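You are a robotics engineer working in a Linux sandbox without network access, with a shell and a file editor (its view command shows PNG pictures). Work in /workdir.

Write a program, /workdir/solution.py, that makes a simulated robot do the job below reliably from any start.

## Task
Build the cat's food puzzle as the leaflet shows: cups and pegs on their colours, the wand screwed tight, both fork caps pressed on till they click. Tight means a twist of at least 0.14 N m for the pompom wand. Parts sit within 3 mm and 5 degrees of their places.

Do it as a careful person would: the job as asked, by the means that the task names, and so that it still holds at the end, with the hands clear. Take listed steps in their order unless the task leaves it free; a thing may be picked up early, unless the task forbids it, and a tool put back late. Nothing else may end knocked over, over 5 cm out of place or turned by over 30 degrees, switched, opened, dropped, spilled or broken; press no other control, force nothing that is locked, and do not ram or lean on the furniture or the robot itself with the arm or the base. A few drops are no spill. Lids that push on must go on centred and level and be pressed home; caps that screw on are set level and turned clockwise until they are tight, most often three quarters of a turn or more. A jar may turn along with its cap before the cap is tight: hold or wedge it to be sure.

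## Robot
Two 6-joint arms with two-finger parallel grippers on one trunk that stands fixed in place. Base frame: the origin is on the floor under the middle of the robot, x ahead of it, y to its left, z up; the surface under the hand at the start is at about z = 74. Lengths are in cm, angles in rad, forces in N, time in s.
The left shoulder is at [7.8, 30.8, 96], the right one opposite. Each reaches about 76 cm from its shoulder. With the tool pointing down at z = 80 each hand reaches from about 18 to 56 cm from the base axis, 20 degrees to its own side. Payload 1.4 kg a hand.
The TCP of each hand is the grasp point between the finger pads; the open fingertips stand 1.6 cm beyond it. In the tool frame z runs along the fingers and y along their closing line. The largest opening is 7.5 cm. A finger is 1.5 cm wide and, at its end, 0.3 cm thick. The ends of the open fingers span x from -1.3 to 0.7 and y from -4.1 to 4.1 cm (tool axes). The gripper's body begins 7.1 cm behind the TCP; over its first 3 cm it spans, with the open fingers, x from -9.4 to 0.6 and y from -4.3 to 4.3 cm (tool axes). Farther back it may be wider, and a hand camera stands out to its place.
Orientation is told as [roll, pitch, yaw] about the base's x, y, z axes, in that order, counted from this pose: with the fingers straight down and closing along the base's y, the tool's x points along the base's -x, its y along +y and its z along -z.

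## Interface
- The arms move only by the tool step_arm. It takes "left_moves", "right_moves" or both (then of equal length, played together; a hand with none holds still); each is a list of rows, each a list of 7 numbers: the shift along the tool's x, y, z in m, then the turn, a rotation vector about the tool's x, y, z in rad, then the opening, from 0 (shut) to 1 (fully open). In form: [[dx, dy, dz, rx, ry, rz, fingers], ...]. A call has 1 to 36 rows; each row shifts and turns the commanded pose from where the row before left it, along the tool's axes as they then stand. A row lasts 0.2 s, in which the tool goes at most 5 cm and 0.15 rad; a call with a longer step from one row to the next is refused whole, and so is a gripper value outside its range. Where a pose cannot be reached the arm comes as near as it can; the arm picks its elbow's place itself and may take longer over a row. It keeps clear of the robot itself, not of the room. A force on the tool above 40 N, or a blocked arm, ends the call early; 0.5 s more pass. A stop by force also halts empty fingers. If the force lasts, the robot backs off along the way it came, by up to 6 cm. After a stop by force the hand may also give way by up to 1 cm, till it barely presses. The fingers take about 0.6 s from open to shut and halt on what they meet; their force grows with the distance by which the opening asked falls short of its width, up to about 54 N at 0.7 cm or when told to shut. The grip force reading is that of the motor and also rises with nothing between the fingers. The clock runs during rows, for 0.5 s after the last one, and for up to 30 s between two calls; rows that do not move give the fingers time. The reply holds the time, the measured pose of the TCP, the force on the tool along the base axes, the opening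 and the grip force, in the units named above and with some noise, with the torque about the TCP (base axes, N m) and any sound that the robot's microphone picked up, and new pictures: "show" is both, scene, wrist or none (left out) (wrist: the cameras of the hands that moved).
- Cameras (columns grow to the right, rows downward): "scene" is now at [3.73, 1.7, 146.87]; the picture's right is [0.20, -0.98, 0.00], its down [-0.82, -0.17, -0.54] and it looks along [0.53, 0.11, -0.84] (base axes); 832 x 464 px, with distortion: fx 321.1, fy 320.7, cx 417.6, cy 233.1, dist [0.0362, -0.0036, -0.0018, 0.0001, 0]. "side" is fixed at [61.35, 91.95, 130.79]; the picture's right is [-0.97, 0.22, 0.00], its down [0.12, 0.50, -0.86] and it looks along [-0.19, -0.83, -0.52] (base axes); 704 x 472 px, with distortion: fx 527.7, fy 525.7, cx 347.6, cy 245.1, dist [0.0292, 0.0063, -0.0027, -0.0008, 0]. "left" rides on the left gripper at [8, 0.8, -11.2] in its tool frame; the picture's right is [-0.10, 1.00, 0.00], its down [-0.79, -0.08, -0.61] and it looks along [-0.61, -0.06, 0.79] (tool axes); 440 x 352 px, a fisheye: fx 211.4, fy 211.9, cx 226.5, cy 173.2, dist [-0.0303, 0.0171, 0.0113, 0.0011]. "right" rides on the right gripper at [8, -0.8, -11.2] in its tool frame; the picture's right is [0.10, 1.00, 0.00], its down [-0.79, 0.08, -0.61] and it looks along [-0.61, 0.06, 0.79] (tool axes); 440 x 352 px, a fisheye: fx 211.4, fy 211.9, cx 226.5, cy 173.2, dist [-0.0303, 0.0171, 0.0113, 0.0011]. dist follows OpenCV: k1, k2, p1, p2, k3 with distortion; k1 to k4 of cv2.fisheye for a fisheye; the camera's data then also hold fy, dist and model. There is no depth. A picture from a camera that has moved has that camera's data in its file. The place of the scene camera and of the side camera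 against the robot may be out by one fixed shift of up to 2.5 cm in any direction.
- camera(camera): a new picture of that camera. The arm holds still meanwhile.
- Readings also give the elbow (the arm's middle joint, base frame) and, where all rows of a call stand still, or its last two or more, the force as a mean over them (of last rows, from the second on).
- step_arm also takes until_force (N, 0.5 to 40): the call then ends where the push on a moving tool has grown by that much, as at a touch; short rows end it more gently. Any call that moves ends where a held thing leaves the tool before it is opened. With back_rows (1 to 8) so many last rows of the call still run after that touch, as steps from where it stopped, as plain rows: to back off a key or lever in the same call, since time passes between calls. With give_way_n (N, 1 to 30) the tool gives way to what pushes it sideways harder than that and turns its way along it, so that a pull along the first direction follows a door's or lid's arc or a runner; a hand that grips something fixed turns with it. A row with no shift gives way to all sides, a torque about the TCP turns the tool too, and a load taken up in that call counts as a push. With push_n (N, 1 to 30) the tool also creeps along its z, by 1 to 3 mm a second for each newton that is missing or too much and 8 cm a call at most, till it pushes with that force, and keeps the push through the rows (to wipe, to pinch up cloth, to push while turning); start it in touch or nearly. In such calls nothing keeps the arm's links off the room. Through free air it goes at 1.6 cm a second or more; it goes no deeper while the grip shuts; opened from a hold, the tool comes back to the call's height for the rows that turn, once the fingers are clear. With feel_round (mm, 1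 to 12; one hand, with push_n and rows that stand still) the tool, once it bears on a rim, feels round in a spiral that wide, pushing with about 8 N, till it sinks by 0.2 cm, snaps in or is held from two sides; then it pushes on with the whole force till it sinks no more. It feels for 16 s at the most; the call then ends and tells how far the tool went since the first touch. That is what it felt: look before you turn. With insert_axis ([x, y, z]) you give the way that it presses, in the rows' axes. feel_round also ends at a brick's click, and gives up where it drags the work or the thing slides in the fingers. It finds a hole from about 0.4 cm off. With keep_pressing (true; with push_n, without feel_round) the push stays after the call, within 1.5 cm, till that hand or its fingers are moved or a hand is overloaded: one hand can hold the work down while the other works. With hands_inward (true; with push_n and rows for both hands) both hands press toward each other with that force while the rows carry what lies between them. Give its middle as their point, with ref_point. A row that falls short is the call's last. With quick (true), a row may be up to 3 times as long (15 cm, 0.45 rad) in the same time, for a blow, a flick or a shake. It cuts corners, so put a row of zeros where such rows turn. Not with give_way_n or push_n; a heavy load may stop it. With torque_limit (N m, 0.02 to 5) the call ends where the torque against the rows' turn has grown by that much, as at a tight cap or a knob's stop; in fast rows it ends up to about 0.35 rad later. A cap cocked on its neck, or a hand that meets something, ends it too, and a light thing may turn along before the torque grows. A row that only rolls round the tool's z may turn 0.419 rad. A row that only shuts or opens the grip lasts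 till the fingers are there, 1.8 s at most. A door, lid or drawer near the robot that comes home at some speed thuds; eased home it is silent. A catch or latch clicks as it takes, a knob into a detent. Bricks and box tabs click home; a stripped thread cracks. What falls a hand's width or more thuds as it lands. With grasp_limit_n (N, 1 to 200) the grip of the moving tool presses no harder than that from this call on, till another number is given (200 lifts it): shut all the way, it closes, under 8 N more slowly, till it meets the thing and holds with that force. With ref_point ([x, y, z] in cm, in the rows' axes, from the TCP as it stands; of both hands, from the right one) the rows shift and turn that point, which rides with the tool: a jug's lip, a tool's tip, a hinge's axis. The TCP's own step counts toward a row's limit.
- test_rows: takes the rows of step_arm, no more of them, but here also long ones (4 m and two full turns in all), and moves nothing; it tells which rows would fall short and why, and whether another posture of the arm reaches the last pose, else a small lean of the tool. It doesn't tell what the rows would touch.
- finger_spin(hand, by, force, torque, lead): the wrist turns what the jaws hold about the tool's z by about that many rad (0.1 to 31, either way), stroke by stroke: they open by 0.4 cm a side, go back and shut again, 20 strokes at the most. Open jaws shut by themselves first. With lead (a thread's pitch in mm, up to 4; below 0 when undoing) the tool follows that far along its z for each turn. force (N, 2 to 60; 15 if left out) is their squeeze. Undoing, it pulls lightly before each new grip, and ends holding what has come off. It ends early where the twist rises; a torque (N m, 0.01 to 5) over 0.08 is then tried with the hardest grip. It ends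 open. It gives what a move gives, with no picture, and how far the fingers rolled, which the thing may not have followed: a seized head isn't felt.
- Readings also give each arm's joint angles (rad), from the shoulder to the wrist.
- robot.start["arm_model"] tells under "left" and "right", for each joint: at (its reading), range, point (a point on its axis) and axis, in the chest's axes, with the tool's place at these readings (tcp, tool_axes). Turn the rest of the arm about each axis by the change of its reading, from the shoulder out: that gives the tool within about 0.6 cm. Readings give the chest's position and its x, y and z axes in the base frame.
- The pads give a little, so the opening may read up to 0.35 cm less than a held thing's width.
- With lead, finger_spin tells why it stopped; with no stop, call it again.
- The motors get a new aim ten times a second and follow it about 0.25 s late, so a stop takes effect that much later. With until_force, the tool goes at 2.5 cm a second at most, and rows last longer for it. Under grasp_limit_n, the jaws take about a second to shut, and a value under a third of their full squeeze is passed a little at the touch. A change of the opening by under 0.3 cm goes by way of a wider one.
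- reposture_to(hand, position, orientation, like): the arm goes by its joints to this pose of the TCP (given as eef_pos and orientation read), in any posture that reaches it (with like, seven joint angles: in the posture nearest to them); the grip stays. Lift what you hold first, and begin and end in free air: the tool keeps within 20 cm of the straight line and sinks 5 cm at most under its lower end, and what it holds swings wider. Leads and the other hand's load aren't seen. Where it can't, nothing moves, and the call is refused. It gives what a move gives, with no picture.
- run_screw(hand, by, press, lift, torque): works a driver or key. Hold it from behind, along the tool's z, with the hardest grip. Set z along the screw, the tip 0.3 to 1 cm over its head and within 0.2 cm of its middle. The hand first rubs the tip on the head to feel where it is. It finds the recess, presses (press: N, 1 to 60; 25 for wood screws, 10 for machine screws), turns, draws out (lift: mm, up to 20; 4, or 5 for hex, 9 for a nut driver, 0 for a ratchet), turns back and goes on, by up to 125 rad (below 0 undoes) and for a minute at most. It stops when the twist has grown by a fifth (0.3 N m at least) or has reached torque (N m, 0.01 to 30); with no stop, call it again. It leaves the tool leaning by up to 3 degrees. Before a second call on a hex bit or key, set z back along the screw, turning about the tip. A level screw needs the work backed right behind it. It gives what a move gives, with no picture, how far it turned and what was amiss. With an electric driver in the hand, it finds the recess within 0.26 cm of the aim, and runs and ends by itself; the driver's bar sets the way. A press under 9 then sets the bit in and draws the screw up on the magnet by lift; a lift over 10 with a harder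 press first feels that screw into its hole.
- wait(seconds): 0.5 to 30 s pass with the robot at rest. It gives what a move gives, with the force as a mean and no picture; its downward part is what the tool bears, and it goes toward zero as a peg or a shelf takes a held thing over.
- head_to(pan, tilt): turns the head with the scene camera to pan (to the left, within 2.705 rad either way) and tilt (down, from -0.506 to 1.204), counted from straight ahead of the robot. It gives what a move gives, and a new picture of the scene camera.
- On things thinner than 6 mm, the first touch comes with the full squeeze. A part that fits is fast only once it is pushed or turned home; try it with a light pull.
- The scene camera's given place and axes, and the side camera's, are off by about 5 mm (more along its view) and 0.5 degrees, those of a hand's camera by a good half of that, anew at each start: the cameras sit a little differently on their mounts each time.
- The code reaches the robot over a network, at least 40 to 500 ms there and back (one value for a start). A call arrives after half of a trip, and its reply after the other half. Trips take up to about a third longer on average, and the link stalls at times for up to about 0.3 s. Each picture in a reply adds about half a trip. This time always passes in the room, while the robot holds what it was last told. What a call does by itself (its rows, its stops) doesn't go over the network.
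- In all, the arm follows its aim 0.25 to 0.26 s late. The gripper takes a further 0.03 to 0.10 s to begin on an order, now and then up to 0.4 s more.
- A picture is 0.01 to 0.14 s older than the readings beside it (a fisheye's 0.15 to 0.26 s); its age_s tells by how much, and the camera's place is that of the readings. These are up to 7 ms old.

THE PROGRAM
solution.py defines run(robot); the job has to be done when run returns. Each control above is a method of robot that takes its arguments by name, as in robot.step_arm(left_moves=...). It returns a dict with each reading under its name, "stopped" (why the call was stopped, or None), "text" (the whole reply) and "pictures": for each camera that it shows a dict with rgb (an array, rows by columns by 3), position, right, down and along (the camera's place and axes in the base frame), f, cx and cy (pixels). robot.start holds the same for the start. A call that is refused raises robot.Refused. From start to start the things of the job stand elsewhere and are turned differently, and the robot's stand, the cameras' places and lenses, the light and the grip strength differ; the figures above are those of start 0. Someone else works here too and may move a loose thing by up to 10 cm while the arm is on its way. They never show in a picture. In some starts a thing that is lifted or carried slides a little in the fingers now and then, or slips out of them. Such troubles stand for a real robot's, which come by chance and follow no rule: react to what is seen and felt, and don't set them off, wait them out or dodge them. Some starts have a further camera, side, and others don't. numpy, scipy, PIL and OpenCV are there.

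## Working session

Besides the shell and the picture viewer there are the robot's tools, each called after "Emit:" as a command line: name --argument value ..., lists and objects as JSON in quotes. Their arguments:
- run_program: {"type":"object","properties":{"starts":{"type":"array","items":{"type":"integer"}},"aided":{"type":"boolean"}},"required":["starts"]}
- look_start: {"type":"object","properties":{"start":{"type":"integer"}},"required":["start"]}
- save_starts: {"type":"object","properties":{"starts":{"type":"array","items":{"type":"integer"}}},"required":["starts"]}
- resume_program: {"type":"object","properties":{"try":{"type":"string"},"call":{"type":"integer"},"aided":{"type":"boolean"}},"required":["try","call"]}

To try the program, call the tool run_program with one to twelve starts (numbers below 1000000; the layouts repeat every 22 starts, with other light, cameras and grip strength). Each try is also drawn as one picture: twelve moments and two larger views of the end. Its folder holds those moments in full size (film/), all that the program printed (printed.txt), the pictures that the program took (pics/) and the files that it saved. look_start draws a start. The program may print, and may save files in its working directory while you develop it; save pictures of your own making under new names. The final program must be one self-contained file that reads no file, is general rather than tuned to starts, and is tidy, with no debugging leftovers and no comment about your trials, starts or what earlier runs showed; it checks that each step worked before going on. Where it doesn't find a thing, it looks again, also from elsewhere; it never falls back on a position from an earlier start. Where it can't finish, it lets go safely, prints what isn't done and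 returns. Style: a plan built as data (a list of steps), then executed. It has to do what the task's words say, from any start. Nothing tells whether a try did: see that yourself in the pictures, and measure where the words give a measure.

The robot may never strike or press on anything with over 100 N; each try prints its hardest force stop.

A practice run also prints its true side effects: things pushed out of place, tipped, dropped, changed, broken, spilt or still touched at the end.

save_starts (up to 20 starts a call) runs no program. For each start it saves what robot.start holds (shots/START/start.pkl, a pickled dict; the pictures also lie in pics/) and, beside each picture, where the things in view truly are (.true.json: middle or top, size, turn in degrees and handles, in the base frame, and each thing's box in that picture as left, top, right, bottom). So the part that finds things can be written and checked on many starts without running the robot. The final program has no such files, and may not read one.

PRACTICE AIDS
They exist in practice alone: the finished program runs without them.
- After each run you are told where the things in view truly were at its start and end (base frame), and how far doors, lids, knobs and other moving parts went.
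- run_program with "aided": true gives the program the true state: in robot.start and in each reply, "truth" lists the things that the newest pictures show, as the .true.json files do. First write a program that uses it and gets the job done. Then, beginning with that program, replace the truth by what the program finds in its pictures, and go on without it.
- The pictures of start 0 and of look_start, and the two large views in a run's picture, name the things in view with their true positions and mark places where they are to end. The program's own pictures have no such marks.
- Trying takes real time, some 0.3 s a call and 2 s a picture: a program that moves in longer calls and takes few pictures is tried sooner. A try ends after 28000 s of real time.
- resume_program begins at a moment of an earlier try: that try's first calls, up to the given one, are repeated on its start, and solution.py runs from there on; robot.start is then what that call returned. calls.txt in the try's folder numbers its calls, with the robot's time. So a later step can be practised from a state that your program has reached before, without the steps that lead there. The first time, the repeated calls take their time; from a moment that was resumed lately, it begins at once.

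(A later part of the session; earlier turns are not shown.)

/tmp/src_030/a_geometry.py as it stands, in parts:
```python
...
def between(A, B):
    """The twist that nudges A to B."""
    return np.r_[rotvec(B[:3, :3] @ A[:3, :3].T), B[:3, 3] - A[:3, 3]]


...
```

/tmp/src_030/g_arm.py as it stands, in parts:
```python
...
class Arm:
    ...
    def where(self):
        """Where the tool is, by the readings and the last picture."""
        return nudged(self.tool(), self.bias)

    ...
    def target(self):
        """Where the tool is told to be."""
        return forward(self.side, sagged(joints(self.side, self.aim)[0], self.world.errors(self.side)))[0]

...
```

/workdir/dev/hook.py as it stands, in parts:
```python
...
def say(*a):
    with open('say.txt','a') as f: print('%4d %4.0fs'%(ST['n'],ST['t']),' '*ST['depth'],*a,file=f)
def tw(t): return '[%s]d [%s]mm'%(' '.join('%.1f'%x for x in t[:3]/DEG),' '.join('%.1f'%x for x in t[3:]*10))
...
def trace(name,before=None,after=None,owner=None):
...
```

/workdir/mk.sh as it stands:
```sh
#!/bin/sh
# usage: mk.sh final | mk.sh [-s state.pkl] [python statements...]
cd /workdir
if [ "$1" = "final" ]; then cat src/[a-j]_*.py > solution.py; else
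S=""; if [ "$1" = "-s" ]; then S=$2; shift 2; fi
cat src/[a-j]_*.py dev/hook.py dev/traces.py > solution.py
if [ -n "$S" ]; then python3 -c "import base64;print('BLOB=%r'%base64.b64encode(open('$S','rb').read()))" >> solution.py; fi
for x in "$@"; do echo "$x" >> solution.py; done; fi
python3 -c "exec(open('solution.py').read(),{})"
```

```bash
cd /workdir && ./lf 031_start49 18 38 'look'; grep -E '^ *(2[2-9]|3[0-5])\b' runs/031_start49/calls.txt | cut -c1-250 | head -8
```

```text
 18 = find_standing purple drum 0.82 (64.9 43.6 76.1 y42 l0)
 18 = find_standing red cup 0.82 (40.3 40.8 74.0 y-2 l0)
 18 = find_standing yellow cup 0.73 (48.9 40.3 74.0 y3 l0)
 18 = find_standing blue cup 0.80 (33.7 12.3 74.0 y-2 l0)
 18 = find_standing white lid 0.76 (53.2 49.0 74.0 y-16 l0)
 18 = find_standing white lid 0.83 (67.6 58.3 74.0 y-6 l0)
 18 = find_standing white lid 0.83 (39.1 64.0 74.0 y4 l0)
 18 = find_standing black cap 0.89 (38.9 53.8 74.0 y52 l0)
 18 = find_standing black cap 0.88 (52.7 59.2 74.0 y143 l0)
 18 = find_standing green short peg 0.82 (65.4 -1.2 74.0 y-4 l0)
 18 = find_standing green short peg 0.69 (56.8 -0.8 74.0 y-3 l0)
 18 = find_missing 
 18 = best_drag left [0.0 0.0 -0.3]d [-50.0 -0.5 0.0]mm
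 21 = reach_in miss [-0.3 -0.1 -0.2]d [-0.4 0.8 1.3]mm
 22 mv lag [-0.28 -0.33 0.73] F [0.1 0.4 1.8] Tq [0.0 0.03 0.08] w 1.73 55.1 
 38 = drag_board miss [0.0 0.0 0.2]d [47.4 0.3 0.0]mm
 38 = best_drag left [0.0 0.0 -0.3]d [-50.0 -0.5 0.0]mm
22 122.4 s step_arm
23 124.2 s step_arm
24 125.2 s step_arm
25 126.0 s step_arm
26 126.8 s step_arm
27 127.6 s step_arm
28 128.4 s step_arm
29 129.2 s step_arm
```

```bash
cd /workdir && ls runs/031_start49/st | head -3; cat > /tmp/x.py <<'EOF'
def _mv2(r,a,*p,**k):
    T=a.where(); say('at',T[:3,3],'rot',tw(between(ST.setdefault('T0',T),T))[:18],'aim',tw(between(T,a.target())),'F',a.force,'Tq',a.torque,'w',a.width)
trace('move',None,_mv2,Arm)
_db=drag_board
def drag_board(*a):
    _db(*a); raise TimeoutError
EOF
./mk.sh -s runs/031_start49/st/0018.pkl "$(cat /tmp/x.py)"
```

```text
0018.pkl
0082.pkl
0189.pkl
```

Emit:
resume_program --try "runs/031_start49" --call 18

```text
start 49: the program ran to its end; ended at 139 s after 20 calls; force stops 0; side effects: none; picture: runs/032_start49/film.png
truly, at the start (base frame, cm): puzzle board middle [54.2, 19.3, 75.6], turned -88.0 degrees; treat cup middle [40.7, 41.0, 75.5], turned -61.0 degrees; cup lid middle [67.9, 58.1, 75.5], turned 109.0 degrees; treat cup middle [49.4, 40.5, 75.5], turned 116.0 degrees; cup lid middle [39.4, 64.0, 75.5], turned 149.0 degrees; treat cup middle [34.0, 12.3, 75.5], turned -48.0 degrees; cup lid middle [53.5, 48.9, 75.5], turned -13.0 degrees; wavy fence middle [38.1, -4.8, 76.6], turned -91.0 degrees; wavy fence middle [38.0, -8.8, 76.6], turned -91.0 degrees; wavy fence middle [37.9, -12.7, 76.6], turned -91.0 degrees; tall peg middle [51.0, -7.4, 77.9], turned -91.0 degrees; tall peg middle [46.6, -5.0, 77.9], turned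 -91.0 degrees; tall peg middle [46.4, -14.2, 77.9], turned -91.0 degrees; short peg middle [57.1, -1.0, 76.2], turned -12.0 degrees; short peg middle [65.7, -1.4, 76.2], turned 82.0 degrees; drum fork middle [37.8, -17.7, 78.1], turned -91.0 degrees
truly, at the end (base frame, cm): puzzle board middle [53.9, 19.3, 75.6], turned -88.0 degrees; treat cup middle [40.7, 41.0, 75.5], turned -61.0 degrees; cup lid middle [67.9, 58.1, 75.5], turned 109.0 degrees; treat cup middle [49.4, 40.5, 75.5], turned 116.0 degrees; cup lid middle [39.4, 64.0, 75.5], turned 149.0 degrees; treat cup middle [34.0, 12.3, 75.5], turned -48.0 degrees; cup lid middle [53.5, 48.9, 75.5], turned -13.0 degrees; wavy fence middle [38.1, -4.8, 76.6], turned -91.0 degrees; wavy fence middle [38.0, -8.8, 76.6], turned -91.0 degrees; wavy fence middle [37.9, -12.7, 76.6], turned -91.0 degrees; tall peg middle [51.0, -7.4, 77.9], turned -91.0 degrees; tall peg middle [46.6, -5.0, 77.9], turned -91.0 degrees; tall peg middle [46.4, -14.2, 77.9], turned -91.0 degrees; short peg middle [57.1, -1.0, 76.2], turned -12.0 degrees; short peg middle [65.7, -1.4, 76.2], turned 82.0 degrees; drum fork middle [37.8, -17.7, 78.1], turned -91.0 degrees
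^^^^^
  File "solution.py", line 2715, in drag_board
    _db(*a); raise TimeoutError
             ^^^^^^^^^^^^^^^^^^
TimeoutError
```

```bash
cd /workdir && W=190 ./lf 032_start49 19 60 'look|mv lag'
```

```text
 19 at [44.58 19.16 80.49] rot [0.0 0.0 0.0]d [0. aim [0.0 -0.1 0.0]d [-1.2 0.3 0.6]mm F [-1.58 0.35 0.05] Tq [-0.01 0. -0.02] w 3.61
 20 at [44.43 19.2 80.46] rot [0.1 -0.0 -0.0]d [aim [-0.1 -0.2 0.0]d [-0.6 -1.1 1.9]mm F [1.8 -0.9 0. ] Tq [-0.01 -0.03 0.01] w 3.61
 21 at [44.48 19.06 77.16] rot [0.1 -0.4 -0.2]d [aim [-0.2 0.0 0.2]d [-0.3 -0.6 0.8]mm F [-0.5 0.9 0.5] Tq [0.02 0.02 0.02] w 3.61
 21 = reach_in miss [0.1 -0.3 -0.2]d [-0.3 -0.6 1.1]mm
 22 at [44.39 19.17 77.13] rot [0.2 -0.3 0.1]d [- aim [-0.3 -0.0 -0.0]d [0.6 -1.6 1.1]mm F [0.29 -0.12 2.13] Tq [-0.03 0.21 -0.03] w 1.75
 23 at [43.96 19.12 77.03] rot [0.1 -2.7 -0.2]d [aim [0.8 7.7 1.3]d [-34.1 4.7 1.2]mm F [6. 0.4 1.4] Tq [0. 0.12 0.1 ] w 1.76
 24 at [43.88 19.06 77.05] rot [0.1 -3.7 -0.2]d [aim [1.1 9.2 1.5]d [-40.7 6.3 1.6]mm F [12.6 -0.5 2.2] Tq [-0.07 0.36 0.2 ] w 1.77
 25 at [43.85 19.03 77.07] rot [0.1 -3.7 -0.2]d [aim [1.6 10.3 1.7]d [-45.5 7.9 2.3]mm F [13.6 1.7 -0.5] Tq [-0.11 0.47 0.3 ] w 1.79
 26 at [43.8 19.02 77.05] rot [0.2 -3.9 -0.3]d [aim [1.7 11.7 2.0]d [-50.9 9.0 2.0]mm F [15.5 0.7 0.8] Tq [-0.16 0.4 0.2 ] w 1.79
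 27 at [43.76 19.08 76.98] rot [0.3 -4.1 -0.3]d [aim [1.9 12.9 2.3]d [-56.2 9.7 2.9]mm F [11. 0.2 0.4] Tq [-0.16 0.09 0.24] w 1.79
 28 at [43.67 19.09 76.95] rot [0.4 -3.9 -0.2]d [aim [2.0 13.9 2.4]d [-60.7 10.7 3.0]mm F [14.1 1.4 0.9] Tq [-0.15 0.27 0.26] w 1.79
 29 at [43.48 19.12 76.9 ] rot [0.5 -3.8 -0.2]d [aim [2.1 14.8 2.7]d [-64.5 11.6 3.7]mm F [14. 0.5 0.3] Tq [-0.22 0.07 0.18] w 1.8
 30 at [43.42 19.18 76.86] rot [0.5 -4.2 -0.3]d [aim [2.3 16.2 2.9]d [-70.4 11.9 4.1]mm F [16.6 0.2 0.9] Tq [-0.07 0.05 0.04] w 1.8
 31 at [43.36 19.16 76.85] rot [0.5 -4.3 -0.4]d [aim [2.4 17.4 3.2]d [-75.1 12.9 4.3]mm F [19. 0.9 1.6] Tq [-0.08 0.32 0.24] w 1.8
 32 at [43.25 19.14 76.86] rot [0.7 -4.3 -0.4]d [aim [2.6 18.4 3.5]d [-79.4 14.6 4.7]mm F [18.8 0.2 4. ] Tq [-0.07 0.1 0.22] w 1.8
 33 at [43.13 19.16 76.83] rot [0.8 -4.2 -0.4]d [aim [3.1 19.0 3.7]d [-83.0 16.3 6.7]mm F [17.3 0.4 0.4] Tq [-0.02 -0.02 0.17] w 1.8
 34 at [43.76 19.11 77.1 ] rot [0.8 -5.7 -0.2]d [aim [0.3 4.4 0.4]d [-19.1 2.4 -1.4]mm F [4.4 0.6 0.4] Tq [-0.06 0.15 0.18] w 1.8
 35 at [43.01 19.21 76.89] rot [0.8 -4.3 -0.4]d [aim [0.4 3.0 0.5]d [-11.5 1.3 0.7]mm F [3.07 -0.56 -0.1 ] Tq [-0.03 -0.03 0. ] w 3.61
 36 at [41.78 19.57 81.65] rot [1.6 -1.4 -0.2]d [aim [-0.5 0.0 0.3]d [0.7 -2.2 3.1]mm F [-0.9 0. -1.4] Tq [0.03 -0.03 -0.01] w 3.58
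 38 at [51.42 23.85 80.5 ] rot [-1.0 -8.4 168.7]d aim [-0.1 0.1 0.3]d [-0.8 -0.6 1.8]mm F [-0.88 -0.07 -0.11] Tq [-0.03 0.01 -0.02] w 0.97
 38 = drag_board miss [0.0 0.0 0.4]d [48.2 0.1 0.0]mm
 38 Traceback (most recent call last):
 38 END cpu 9 wall 103
```

```bash
cd /workdir && ls && wc -l src/* && cat mk.sh
```

```text
dev
lf
lg
mk.sh
pics
runs
shots
sk
solution.py
src
src_v0
start0
truth.py
v
   173 src/a_geometry.py
   222 src/b_shapes.py
   245 src/c_vision.py
   137 src/d_world.py
   156 src/e_find.py
   496 src/f_plan.py
   329 src/g_arm.py
   170 src/h_cell.py
   412 src/i_skills.py
   205 src/j_main.py
  2545 total
#!/bin/sh
# usage: mk.sh final | mk.sh [-s state.pkl] [python statements...]
cd /workdir
if [ "$1" = "final" ]; then cat src/[a-j]_*.py > solution.py; else
S=""; if [ "$1" = "-s" ]; then S=$2; shift 2; fi
cat src/[a-j]_*.py dev/hook.py dev/traces.py > solution.py
if [ -n "$S" ]; then python3 -c "import base64;print('BLOB=%r'%base64.b64encode(open('$S','rb').read()))" >> solution.py; fi
for x in "$@"; do echo "$x" >> solution.py; done; fi
python3 -c "exec(open('solution.py').read(),{})"
```

```bash
cd /workdir && cat src/i_skills.py
```

```text
# ----------------------------------------------------------------------------- taking and putting


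def headroom(part, tool):
    """How far the hand must withdraw from a grasp for the fingertips to be well above the part."""
    return max(2.0, (apply(part.T, part.shape.corners) - tool[:3, 3]).dot(way_out(tool)).max() + 1.7) + 1.0


def spot(world, view, part):
    """Finds a part anew in a picture from just above it."""
    was, turns = part.T, part.kind not in ROUND or not upright(part.T)
    spread = level_freedom(0.7, 0.12 * turns, 0.15) if part.carrier is None else level_freedom(0.05, 0.005 * turns)
    score, T = best_pose([view], part, world.things(), [was], spread, 400, pivot=part.shape.middle)
    if score < (0.35 if part.carrier is None else 0.15):
        score, T = find_standing(view, part, world.things(), was[:3, 3]) if upright(was) else (0, None)
        if score < 0.65:
            world.lose(part, was)
            raise Trouble(f"the {part.kind} is not where it was")
        part.put(T)
        raise Changed(f"the {part.kind} lies elsewhere")
    part.put(T, part.carrier)
    moved = between(was, T)
    if norm(moved[3:]) > 1.0 or norm(moved[:3]) > 12 * DEG:
        raise Changed(f"the {part.kind} lies a little otherwise")


def gripped(tool, T, across):
    """The pose that a part takes as the fingers shut on it: its direction across comes into their line, its middle between them."""
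    tcp, closing, d = tool[:3, 3], tool[:3, 1], T[:3, :3] @ across
    pivot = tcp - d * ((tcp - T[:3, 3]) @ d)
    return shifted(turned(T, aligning(d, closing), pivot), closing * ((tcp - pivot) @ closing))


def reach_in(arm, T, back):
    """Brings the open fingers round something, starting so far back."""
    arm.move(nudged(arm.target(), between(arm.where(), shifted(T, back))), pace=2.0)
    arm.settle(shifted(T, back), 0.15)
    if arm.move(nudged(arm.target(), between(arm.where(), T)), pace=0.6, until_force=11):
        arm.move(shifted(arm.target(), back), pace=1.0)
        raise Trouble("the fingers met something on their way")
    arm.settle(T, 0.12)


def shut_on(arm, part, grasp, turn):
    """Shuts the fingers on a part; returns whether they hold it as they should."""
    arm.move(opening=0, still=1, grasp_limit_n=SQUEEZE.get(part.kind, FULL_SQUEEZE))
    if not max(0.3, grasp.width - 0.85) < arm.width < grasp.width + 0.5:
        arm.move(opening=grasp.width + grasp.play, still=2)
        return False
    tool = arm.where()
    arm.held, arm.watched, arm.grip = part, False, inv(tool) @ gripped(tool, part.T @ turn, grasp.across) @ inv(turn)
    arm.show_load()
    return True


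def pick(cell, part, leg):
    world, arm, grasp = cell.world, cell.arms[leg.side], leg.grasp
    G = leg.turn @ grasp.G
    cell.shunned.append((arm.side, grasp))
    back = headroom(part, part.T @ G) * way_out(part.T @ G)
    above = shifted(part.T @ G, back)
    above = arm.way_up(above, above[2, 3] + part.middle[2] + 8 - apply(above, LENS)[2])[-1]
    arm.travel(above, opening=grasp.width + grasp.play, look=True)
    views = [arm.look(part.carrier, search=True)]
    spot(world, views[0], part)
    reach_in(arm, part.T @ G, back)
    views.append(arm.look())
    loose = 1.0 if part.carrier is None else 0.25
    fit(views, part, world.things(), level_freedom(0.25, 0.002 if part.kind in ROUND and upright(part.T) else 0.03, 0.12) * loose)
    part.put(part.T, part.carrier)
    arm.settle(part.T @ G, 0.2)
    if not shut_on(arm, part, grasp, leg.turn):
        arm.move(shifted(arm.target(), back), pace=1.0)
        world.lose(part, part.T)
        raise Trouble(f"the fingers did not shut on the {part.kind}")
    if arm.rise(3.2, pace=0.7):
        raise Trouble(f"the {part.kind} did not come free")
    cell.shunned.pop()


def hand_over(world, giver, seats):
    """Passes the held part to the other hand, which can bring it to one of the seats. Returns that seat."""
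    part, taker = giver.held, giver.partner
    meeting = best_meeting(world, part, giver.side, [(0.0, Grasp(inv(giver.grip), giver.width, LET_GO))], seats)[2]
    if meeting is None:
        raise Trouble(f"the {part.kind} can't be handed over")
    G, planned, grasp = meeting.turn @ meeting.grasp.G, giver.grip, meeting.grasp
    giver.travel(meeting.T @ inv(planned))
    taker.travel(meeting.T @ G @ at(0, 0, -6), opening=grasp.width + grasp.play + 0.6, look=True)
    giver.watched = True
    giver.look_at_load(giver.both_views(None))
    giver.watched = False
    slide = between(planned, giver.grip)
    if norm(slide[3:]) > 0.8 or norm(slide[:3]) > 12 * DEG:
        raise Changed(f"the {part.kind} slid in the fingers")
    reach_in(taker, part.T @ G @ at(0, 0, -3), -2 * (part.T @ G)[:3, 2])
    fit([taker.look()], part, world.things(), np.diag([0.01] * 3 + [0.15] * 3))
    reach_in(taker, part.T @ G, -3 * (part.T @ G)[:3, 2])
    if not shut_on(taker, part, grasp, meeting.turn):
        taker.move(taker.target() @ at(0, 0, -6), pace=1.0)
        raise Trouble(f"the other hand did not get hold of the {part.kind}")
    giver.held = None
    giver.move(opening=giver.width + 1.3, still=2)
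    giver.move(giver.target() @ at(0, 0, -5), pace=1.0)
    giver.park()
    return meeting.seat


def hover(arm, seat, entry):
    """Brings the held part to where it enters its seat, by sight. The grip is first measured higher up, clear of the seat's edges."""
    planned = arm.grip
    arm.travel(raised(entry(), 2.5) @ inv(planned))
    if seat.depth or arm.held.kind in SLENDER:
        arm.ask_to_watch(entry())
    for search, within in ((True, 0.15), (False, 0.06))[:2 if seat.depth else 1]:
        arm.look_at_load(arm.both_views(seat.carrier, search))
        slide = between(planned, arm.grip)
        if norm(slide[3:]) > 0.7 or norm(slide[:3]) > 6 * DEG:
            raise Changed(f"the {arm.held.kind} slid in the fingers")
        if arm.settle(entry(), within) > 0.55:
            raise Trouble(f"the {arm.held.kind} can't be brought over its place")


def off_seat(arm, seat, turn):
    """By new pictures: how high over its seat the held part is, how far aside, and by what angle it leans."""
    arm.look_at_load(arm.both_views(seat.carrier))
    miss = between(seat.T @ turn, arm.load())
    return miss[5], norm(miss[3:5]), norm(miss[:2])


def let_go(world, arm, seat, turn):
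    """Opens the fingers, withdraws them and looks whether the part has stayed."""
    part = arm.held
    arm.ease()
    arm.move(opening=arm.width + LET_GO + 0.1, still=2)
    T = seat.T @ turn
    if seat.carrier is None:
        T = shifted(T, (arm.load() - T)[:3, 3] * (1, 1, 0))
    arm.held = None
    part.put(T, seat.carrier)
    out = headroom(part, arm.where()) * way_out(arm.where())
    if out[2] < 0.98 * norm(out):
        arm.move(shifted(arm.target(), out / 2), pace=1.0)
    arm.rise(out[2], look=True)
    if not still_there(world, arm.both_views(seat.carrier), part):
        world.lose(part, T)
        raise Trouble(f"the {part.kind} did not stay in its place")


def press_home(arm, home, force):
    """Presses the held part straight down, wherever it stands and turned like home, until it sinks no more."""
    for _ in range(5):
        was = arm.load()
        T = pose(home[:3, :3], was[:3, 3] - 0.3 * UP)
        arm.bear((T, -force * UP, T[:3, 3]))
        if (was - arm.load())[2, 3] < 0.15 and arm.force[2] > 0.5 * force:
            break


def shed(world, arm):
    """Lets go of the held part just above the table, however it sits in the fingers."""
    part, options = arm.held, []
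    for (spot_, _), tilt in itertools.product(free_spots(world, part), (0, 20, 40)):
        T = pose(tool_axes(math.atan2(*(spot_ - arm_base(arm.side)[:2])[::-1]), tilt * DEG), (*spot_, 90))
        T = raised(T, 0.2 - clearance(arm.balls(T), [], 99))
        if arm.room(T) > 1 and clearance(arm.balls(T, spread=2), arm.obstacles(), floor=0) > 1.5:
            options.append((abs(spot_[1]) + tilt, T))
    if not options:
        raise Trouble(f"there is nowhere to put the {part.kind}")
    arm.travel(min(options, key=lambda entry: entry[0])[1], pace=2.0)
    arm.held = None
    arm.move(opening=arm.width + 2, still=3)
    arm.rise(9)
    world.lose(part, part.T)


def set_down(arm, seat, turn):
    """Puts the held part on the table."""
    hover(arm, seat, lambda: seat.entry(turn))
    press_home(arm, seat.T @ turn, 2.0)


def sink_straight(arm, seat, turn, proud):
    """Lowers the held part gently into its seat, keeping it over the middle; returns whether it has gone in."""
    hover(arm, seat, lambda: seat.entry(turn))
    home, free = seat.T @ turn, arm.lag()[2]
    for _ in range(7):
        miss = between(arm.load(), home)
        if -miss[5] < max(seat.depth - 0.4, proud + 0.15):
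            return True
        if arm.lag()[2] < free - 0.4:
            break
        arm.move(nudged(arm.target() @ arm.grip, np.r_[0.5 * miss[:3], 0.5 * miss[3:5], -0.25]) @ inv(arm.grip), pace=0.25)
    high, aside, lean = off_seat(arm, seat, turn)
    return high < seat.depth - 0.25 or aside < 0.07


def feel_in(arm, seat, turn):
    """Lets the held part feel round for its seat; returns whether it has gone in."""
    hover(arm, seat, lambda: seat.entry(turn))
    arm.move(still=3, push_n=8, feel_round=4, insert_axis=(-UP @ arm.target()[:3, :3]).tolist())
    arm.aim, arm.adrift = arm.told, True
    return (arm.load() - seat.T)[2, 3] < seat.depth - 0.3


def hook_in(arm, seat, turn, hook):
    """Dips a corner of the held part into its seat, draws it snug against the wall there and levels the part."""
    def stage(M, draw, down):
        return seat.T @ M @ turn, seat.T[:3, :3] @ (draw * hook.pull - down * UP), apply(seat.T @ M, hook.corner)

    def at_corner(lean, deeper):
        return hook.at(apply(inv(seat.T) @ arm.load() @ inv(turn), hook.corner) + deeper * (hook.pull - UP), lean)

    hover(arm, seat, lambda: seat.T @ hook.poses(seat.depth)[0] @ turn)
    landed = hook.at(hook.corner - hook.short + (seat.depth - 0.05) * UP)
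    arm.bear(stage(landed, 0, 0), stage(raised(landed, -0.1), 0, 2.5))
    arm.bear(stage(hook.poses(seat.depth)[1], 1.8, 2.5))
    for _ in range(3):
        was = arm.load()
        arm.bear(stage(at_corner(1, 0.1), 2.0, 2.5))
        if norm((was - arm.load())[:3, 3]) < 0.12:
            break
    arm.bear(stage(at_corner(0, 0.1), 1.5, 3.0))


def fit_hooks(arm, seat, turn, hooks):
    """Those of the hooks that arm and hand have room for, the roomiest first."""
    things, options = arm.obstacles(), []
    for hook in hooks:
        tools = [seat.T @ M @ turn @ inv(arm.grip) for M in hook.poses(seat.depth)]
        spare = min(arm.room(T) for T in tools + [raised(tools[0], 3)])
        gap = clearance(np.vstack([arm.balls(T, loaded=False) for T in tools]), things, 1.0)
        if spare > 0.1 and gap > 0.05:
            options.append((min(spare, 2) / 2 + gap, hook))
    return [hook for _, hook in sorted(options, key=lambda entry: -entry[0])]


def hooks_for(arm, seat, turn):
    """The hooks for the held part. A round one is drawn along the camera's view, in which its place is least sure."""
    kind, ahead = arm.held.kind, unit((turn @ inv(arm.grip) @ arm.camera)[:2, 2])
    if kind not in FEET:
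        return []
    directions = [ahead, -ahead] if kind in ROUND else list(itertools.product((1, -1), repeat=2))
    for lean in (1.0, 0.5, 0.0):
        hooks = fit_hooks(arm, seat, turn, [Hook.of(kind, direction, lean) for direction in directions])
        if hooks:
            return hooks
    return []


def press_in(arm, seat, turn, proud=0.0):
    """Puts the held part into its seat and presses it home, or to proud above that. If it won't go straight, it is hooked in."""
    kind = arm.held.kind
    for attempt in range(5):
        hooks = hooks_for(arm, seat, turn) if attempt > 1 and kind not in ROUND else []
        if hooks:
            hook_in(arm, seat, turn, hooks[attempt % len(hooks)])
        if hooks or (feel_in(arm, seat, turn) if attempt == 2 else sink_straight(arm, seat, turn, proud)):
            press_home(arm, seat.T @ turn, 6.0 if kind in FEET else 2.5)
            high, aside, lean = off_seat(arm, seat, turn)
            if -0.5 < high - proud < 0.25 and aside < 0.6 and lean < 7 * DEG:
                return
        arm.ease()
        arm.rise(max(1.0, (seat.entry(turn) - arm.load())[2, 3] + 0.5), pace=0.6)
    raise Trouble(f"the {kind} does not go into its place")


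# ----------------------------------------------------------------------------- the wand

TIGHT = 0.2
POMPOM = 11.5
NUT_RESTS = 0.3
WAND_WAY = (at(0, 0, 1.1), at(0, 0, 0, -25 * DEG), at(0, 0, 0, 25 * DEG))


def strokes(arm, foot, tools):
    """The longest clockwise swing round the wand that the arm has room for, given poses of the tool on the pompom."""
    things = [t for t in arm.obstacles() if t.kind != "wand"]
    swings = []
    for tool in tools:
        ends = []
        for sense in (1, -1):
            way = [turned(tool, sense * a * DEG * UP, foot) for a in range(0, 71, 5)]
            ends.append(list(itertools.takewhile(lambda T: arm.room(T) > 0.7 and clearance(arm.balls(T, False, 1.7), things) > 0.7, way)))
        swings.append(ends[0][:0:-1] + [tool] + ends[1][1:] if ends[0] or len(tools) == 1 else [])
    return max(swings, key=len)


def screw_on(arm, seat, turn):
    """Sets the wand's nut on the stud and turns it stroke by stroke until the twist is high enough."""
    press_in(arm, seat, turn, NUT_RESTS)
    wand, foot, tool = arm.held, seat.T[:3, 3], arm.where()
    arm.ease()
    arm.partner.park()
    tool = shifted(tool, (foot - apply(arm.load(), (0, 0, POMPOM))) * (1, 1, 0))
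    stroke = strokes(arm, foot, [tool])
    stroke = stroke[next(i for i, T in enumerate(stroke) if T is tool):]
    yaw = math.atan2(*(foot - arm_base(arm.side))[1::-1])
    full = strokes(arm, foot, [pose(tool_axes(yaw, t * DEG), foot + (POMPOM + 0.25) * UP) for t in (20, 30, 10, 38, 45, 52)])
    if len(full) < 5:
        full = strokes(arm, foot, [tool])
    idle = []
    for _ in range(60):
        stopped = arm.move(*stroke, still=2, torque_limit=TIGHT)
        twist = arm.torque[2] - (np.median(idle) if idle else 0.0)
        if not stopped and twist < 0.1:
            idle.append(arm.torque[2])
        elif tighten(arm, foot, arm.torque[2] - twist):
            arm.grip = inv(arm.where()) @ seat.T @ turn
            return
        arm.ease()
        arm.move(opening=4.4, still=1)
        arm.held = None
        wand.put(seat.T @ turn, seat.carrier)
        nearest = min(range(len(full)), key=lambda i: norm(between(arm.target(), full[i])[:3]))
        stroke = full
        if arm.move(*full[nearest::-1]):
            raise Trouble("the hand was stopped at the wand")
        arm.settle(full[0], 0.15)
        arm.move(opening=0, still=1, grasp_limit_n=SQUEEZE["wand"])
        if arm.width < 2.0:
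            arm.move(opening=4.4, still=1)
            arm.rise(4)
            arm.world.lose(wand, wand.T)
            raise Trouble("the wand did not stay on its stud")
        arm.held = wand
        arm.grip = inv(arm.where()) @ wand.T
    raise Trouble("the wand does not get tight")


def tighten(arm, foot, idle):
    """Turns on by small steps, at last with the hardest grip. Returns whether the twist stayed high."""
    twists = []
    for k in range(16):
        onward = turned(arm.target(), -2 * DEG * UP, foot)
        if arm.room(onward) < 0.4 or clearance(arm.balls(onward, False), arm.obstacles()) < 0.4:
            break
        arm.move(onward, still=3, grasp_limit_n=SQUEEZE["wand"] if k < 8 else FULL_SQUEEZE)
        twists.append(arm.torque[2] - idle)
        if k >= 1 and (min(twists[-2:]) > TIGHT or twists[-1] > 1.5 * TIGHT):
            return True
        if k >= 5 and max(twists[-3:]) < 0.07:
            break
    return False


# ----------------------------------------------------------------------------- the caps

CAP_SINKS = 0.8


def cap_hooks(outward):
    """A cap dips on the side away from the drum."""
    return [Hook.of("cap", (outward, end)) for end in (-1, 1)]


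def clip_on(arm, seat, turn):
    """Hooks the cap over the fork, brings both upright and presses until it clicks."""
    for attempt in range(4):
        hooks = fit_hooks(arm, seat, turn, cap_hooks(np.sign(seat.via[0][0, 3])))
        if not hooks:
            break
        arm.heard = ""
        hook_in(arm, seat, turn, hooks[attempt % len(hooks)])
        amends = np.zeros(6)
        for force in (4, 8, 12, 14, 15, 15, 17, 19):
            home = seat.T @ turn
            T = nudged(raised(home, (arm.load() - home)[2, 3] - 0.1), amends)
            arm.bear((T, -force * UP, T[:3, 3]), pace=0.7, look=force > 12)
            if force > 12:
                arm.look(seat.carrier)
            if "snap" in arm.heard or "click" in arm.heard:
                return
            miss = between(arm.load(), home)
            if force > 12 and miss[5] < -0.45:
                break
            amends += 0.7 * np.clip(miss, -np.repeat((4 * DEG, 0.5), 3), np.repeat((4 * DEG, 0.5), 3)) * (1, 1, 1, 1, 1, 0)
        arm.ease()
        arm.rise(2.5, pace=0.6)
    raise Trouble("the cap does not click on")


# ----------------------------------------------------------------------------- the board


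def drag_board(cell, side, pinch, way):
    """Pinches the board's wall at a cup well and draws the board along a way, without bearing down on it."""
    world, arm = cell.world, cell.arms[side]
    arm.travel(raised(world.board.T @ pinch, 3.5), opening=3.6, look=True)
    arm.look(world.board, search=True)
    reach_in(arm, world.board.T @ pinch, 3.5 * UP)
    arm.move(opening=0, still=1, grasp_limit_n=FULL_SQUEEZE)
    tools, done, pull, lift = [T @ pinch for T in way], 0, 7.0, 5.0
    for _ in range(24):
        here = arm.where()[:3, 3]
        done = min(range(len(tools)), key=lambda i: norm(tools[i][:3, 3] - here))
        left = (tools[-1][:3, 3] - here) * (1, 1, 0)
        if norm(left) < 0.5 or pull > 22 or not 1.3 < arm.width < 2.4:
            break
        step = left * min(1.0, 1.5 / norm(left))
        T = pose(tools[min(done + 1, len(tools) - 1)][:3, :3], np.r_[(here + step)[:2], tools[0][2, 3]])
        if arm.move(arm.aim_to_push(T, pull * unit(left) + lift * UP, T[:3, 3]), pace=0.7):
            break
        lift += 0.7 * (arm.force[2] + 1.0)
        pull += 2.0 * np.clip(0.8 - (arm.where()[:3, 3] - here) @ step / (step @ step), -0.5, 1)
    arm.ease()
    arm.move(opening=3.6, still=2)
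    world.loosen(world.board, 0.7, 0.08, shifted(way[done], (arm.where() - tools[done])[:3, 3] * (1, 1, 0)))
    arm.rise(5)
    cell.close_view(world.board.middle, world.board)
```

```bash
cd /workdir && cat src/j_main.py
```

```text
# ----------------------------------------------------------------------------- the plan


@dataclass(eq=False)
class Place:
    """Where a part belongs on the board, how deep it goes in there, and the ways it may come in."""
    kind: str
    local: np.ndarray
    depth: float
    ways: tuple = ((),)
    colour: str = None

    def seats(self, board):
        return [Seat(self.local, board, self.depth, via=way) for way in self.ways]

    def takes(self, part):
        return part.kind == self.kind and self.colour in (None, part.colour)


@dataclass
class Step:
    """One step of the leaflet, with the skill that fastens its parts and the steps that it builds on."""
    name: str
    fasten: object
    places: list
    needs: tuple = ()


PLAN = [
    Step("wand", screw_on, [Place("wand", at(*STUD, BOARD_TOP), 0.7, [WAND_WAY])]),
    Step("forks", press_in, [Place("fork", at(*p, SUNK), 1.2) for p in FORK_SLOTS[::-1]]),
    Step("drum", press_in, [Place("drum", at(*np.mean(FORK_SLOTS, 0), SUNK + 5.95), 1.9)], ("forks",)),
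    Step("caps", clip_on, [Place("cap", at(*p, SUNK + 7.4 - CAP_SINKS), CAP_SINKS, [hook.poses(CAP_SINKS) for hook in cap_hooks(outward)])
                           for p, outward in zip(FORK_SLOTS, (-1, 1))], ("drum",)),
    Step("pegs", press_in, [Place(kind, at(*p, SUNK), 1.2)
                            for kind, colour in (("short peg", "green"), ("tall peg", "orange")) for p in PEG_HOLES[colour]]),
    Step("fences", press_in, [Place("fence", at(*p, SUNK), 1.2) for p in FENCE_SLOTS]),
    Step("cups", press_in, [Place("cup", at(*p, SUNK), 1.2, colour=colour) for colour, p in CUP_WELLS.items()]),
    Step("lids", press_in, [Place("lid", at(*p, SUNK + 2.3), 0.7) for p in CUP_WELLS.values()], ("cups",)),
]


def open_places(world, step):
    return [place for place in step.places if all(part.fitted is not place for part in world.parts)]


def bring_board_near(cell):
    """Draws the empty board to where the arms can work on it, if it doesn't lie there."""
    world = cell.world
    jobs = [(place.kind, place.seats(world.board)) for step in PLAN for place in step.places
            if place.kind in ("wand", "fork", "drum", "cap", "fence")]
    for _ in range(3):
        drag = best_drag(world, jobs)
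        if drag is None:
            break
        try:
            drag_board(cell, *drag)
        except Trouble as trouble:
            recover(cell, trouble)


def cramped_first(world, places):
    """The places in the order to fill them: first those that would be hard to get at once the others are filled."""
    def cramp(place):
        others = [Thing(p.kind, SHAPES[p.kind], "wood", world.board.T @ p.local) for p in places if p is not place]
        grasps, things = GRASPS[place.kind], [t for t in world.obstacles() if t.carrier is not None or t not in world.parts] + others
        return min(Choice(world, side, place.kind, seat, grasps, things).best([g.cost for g in grasps])[0]
                   for side in SIDE for seat in place.seats(world.board))

    return sorted(places, key=lambda place: -max(2.0, cramp(place))) if len(places) > 1 else places


def next_carry(cell, places):
    """Chooses a place, a part for it and the first leg of its way there."""
    world, options = cell.world, [(np.inf, None, None, None)]
    planners = ((3.0, functools.partial(route, carries=(1,))), (6.5, route), (11.0, route_by_hand_over))
    for place in cramped_first(world, places):
        pairs = [(part, seat) for part in world.parts if place.takes(part) and not part.fitted and part.T is not None
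                 for seat in place.seats(world.board) if is_free(world, seat, part)]
        for enough, planner in planners:
            for part, seat in pairs:
                cost, legs = planner(world, part, seat, cell.shunned)
                if legs:
                    options.append((cost, place, part, legs[0]))
            if min(cost for cost, *_ in options) < enough:
                return min(options, key=lambda entry: entry[0])[1:]
    return min(options, key=lambda entry: entry[0])[1:]


def destination(world, arm, seats):
    """The best of the seats for the part as it sits in the fingers, and the part's turn in it; nothing if none will do."""
    part, grasp, options = arm.held, Grasp(inv(arm.grip), arm.width, LET_GO), [(np.inf, None)]
    for seat in seats:
        choice = Choice(world, arm.side, part.kind, seat, [grasp], world.obstacles(without=[part]))
        cost, _, s = choice.best()
        options.append((cost + seat.cost, (seat, inv(seat.T) @ choice.variants[s])))
    return min(options, key=lambda entry: entry[0])[1]


def put_down(world, arm, seats):
    """Brings the held part to the best of the seats. In a place of the plan, it is fastened."""
    part, (seat, turn) = arm.held, destination(world, arm, seats)
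    place, skill = next(((place, step.fasten) for step in PLAN for place in step.places
                         if place.takes(part) and np.array_equal(place.local, seat.local)), (None, press_in if seat.depth else set_down))
    skill(arm, seat, turn)
    let_go(world, arm, seat, turn)
    part.fitted = place


def recover(cell, trouble, wanted=()):
    """Draws the hands back and takes stock."""
    print("trouble:", trouble)
    if not isinstance(trouble, Changed):
        try:
            for arm in cell.arms.values():
                if clearance(arm.balls(arm.tool()), arm.obstacles()) < 1.0:
                    arm.rise(4)
            if not cell.loaded_arm():
                cell.review(wanted)
        except Trouble as more:
            print("trouble:", more)


def empty_hands(cell, wanted):
    """Puts down whatever a hand still holds, at last just anyhow."""
    for attempt in range(6):
        world, arm = cell.world, cell.loaded_arm()
        if arm is None:
            break
        try:
            seats = [seat for seat in resting_places(world, arm.held) if attempt < 2 or not seat.depth]
            if attempt < 4 and destination(world, arm, seats):
                put_down(world, arm, seats)
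            else:
                shed(world, arm)
            cell.review(wanted)
        except Trouble as trouble:
            recover(cell, trouble, wanted)


def carry(cell, part, leg, seats):
    """Picks a part up and brings it to one of the seats, minding how it slides in the fingers on the way."""
    world, arm, handed = cell.world, cell.arms[leg.side], leg.handed
    pick(cell, part, leg)
    for _ in range(5):
        with contextlib.suppress(Changed):
            if not handed and not destination(world, arm, seats):
                spares = resting_places(world, part)
                handed = not destination(world, arm, spares)
                seats = spares
            if handed:
                seats, arm, handed = [hand_over(world, arm, seats)], arm.partner, False
            else:
                return put_down(world, arm, seats)


def carry_out(cell, step):
    """Brings the step's parts to their places, one carry after the other."""
    world, mishaps, wanted = cell.world, 0, {place.kind for place in step.places}
    for _ in range(4 + 5 * len(step.places)):
        empty_hands(cell, wanted)
        places = open_places(world, step)
        if not places or mishaps > 7 or cell.loaded_arm():
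            break
        place, part, leg = next_carry(cell, places)
        try:
            if leg is None:
                mishaps += 3
                raise Trouble(f"no way to get at a part for the {step.name}")
            carry(cell, part, leg, place.seats(world.board) if leg.seat.local is place.local else [leg.seat])
            if part.fitted:
                mishaps, cell.shunned = 0, []
        except Trouble as trouble:
            mishaps += 1
            if cell.loaded_arm():
                cell.shunned.append((leg.side, leg.grasp))
            recover(cell, trouble, wanted)
    empty_hands(cell, wanted)


def build(cell):
    """Takes the steps in their order, looks the work over, and makes good what is amiss."""
    for _ in range(2):
        for step in PLAN:
            if not any(open_places(cell.world, other) for other in PLAN if other.name in step.needs):
                carry_out(cell, step)
        with contextlib.suppress(Trouble):
            cell.inspect()
        if all(part.fitted for part in cell.world.parts):
            break
        cell.shunned = []
        recover(cell, Trouble("not every part is in its place"), KINDS)


def run(robot):
    cell = Cell(robot)
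    try:
        cell.survey()
        bring_board_near(cell)
        build(cell)
        cell.park()
    except (Trouble, robot.Refused) as trouble:
        print("giving up:", trouble)
    missing = [step.name for step in PLAN if open_places(cell.world, step)]
    print("not done: " + ", ".join(missing) if missing else "the puzzle is built")
```

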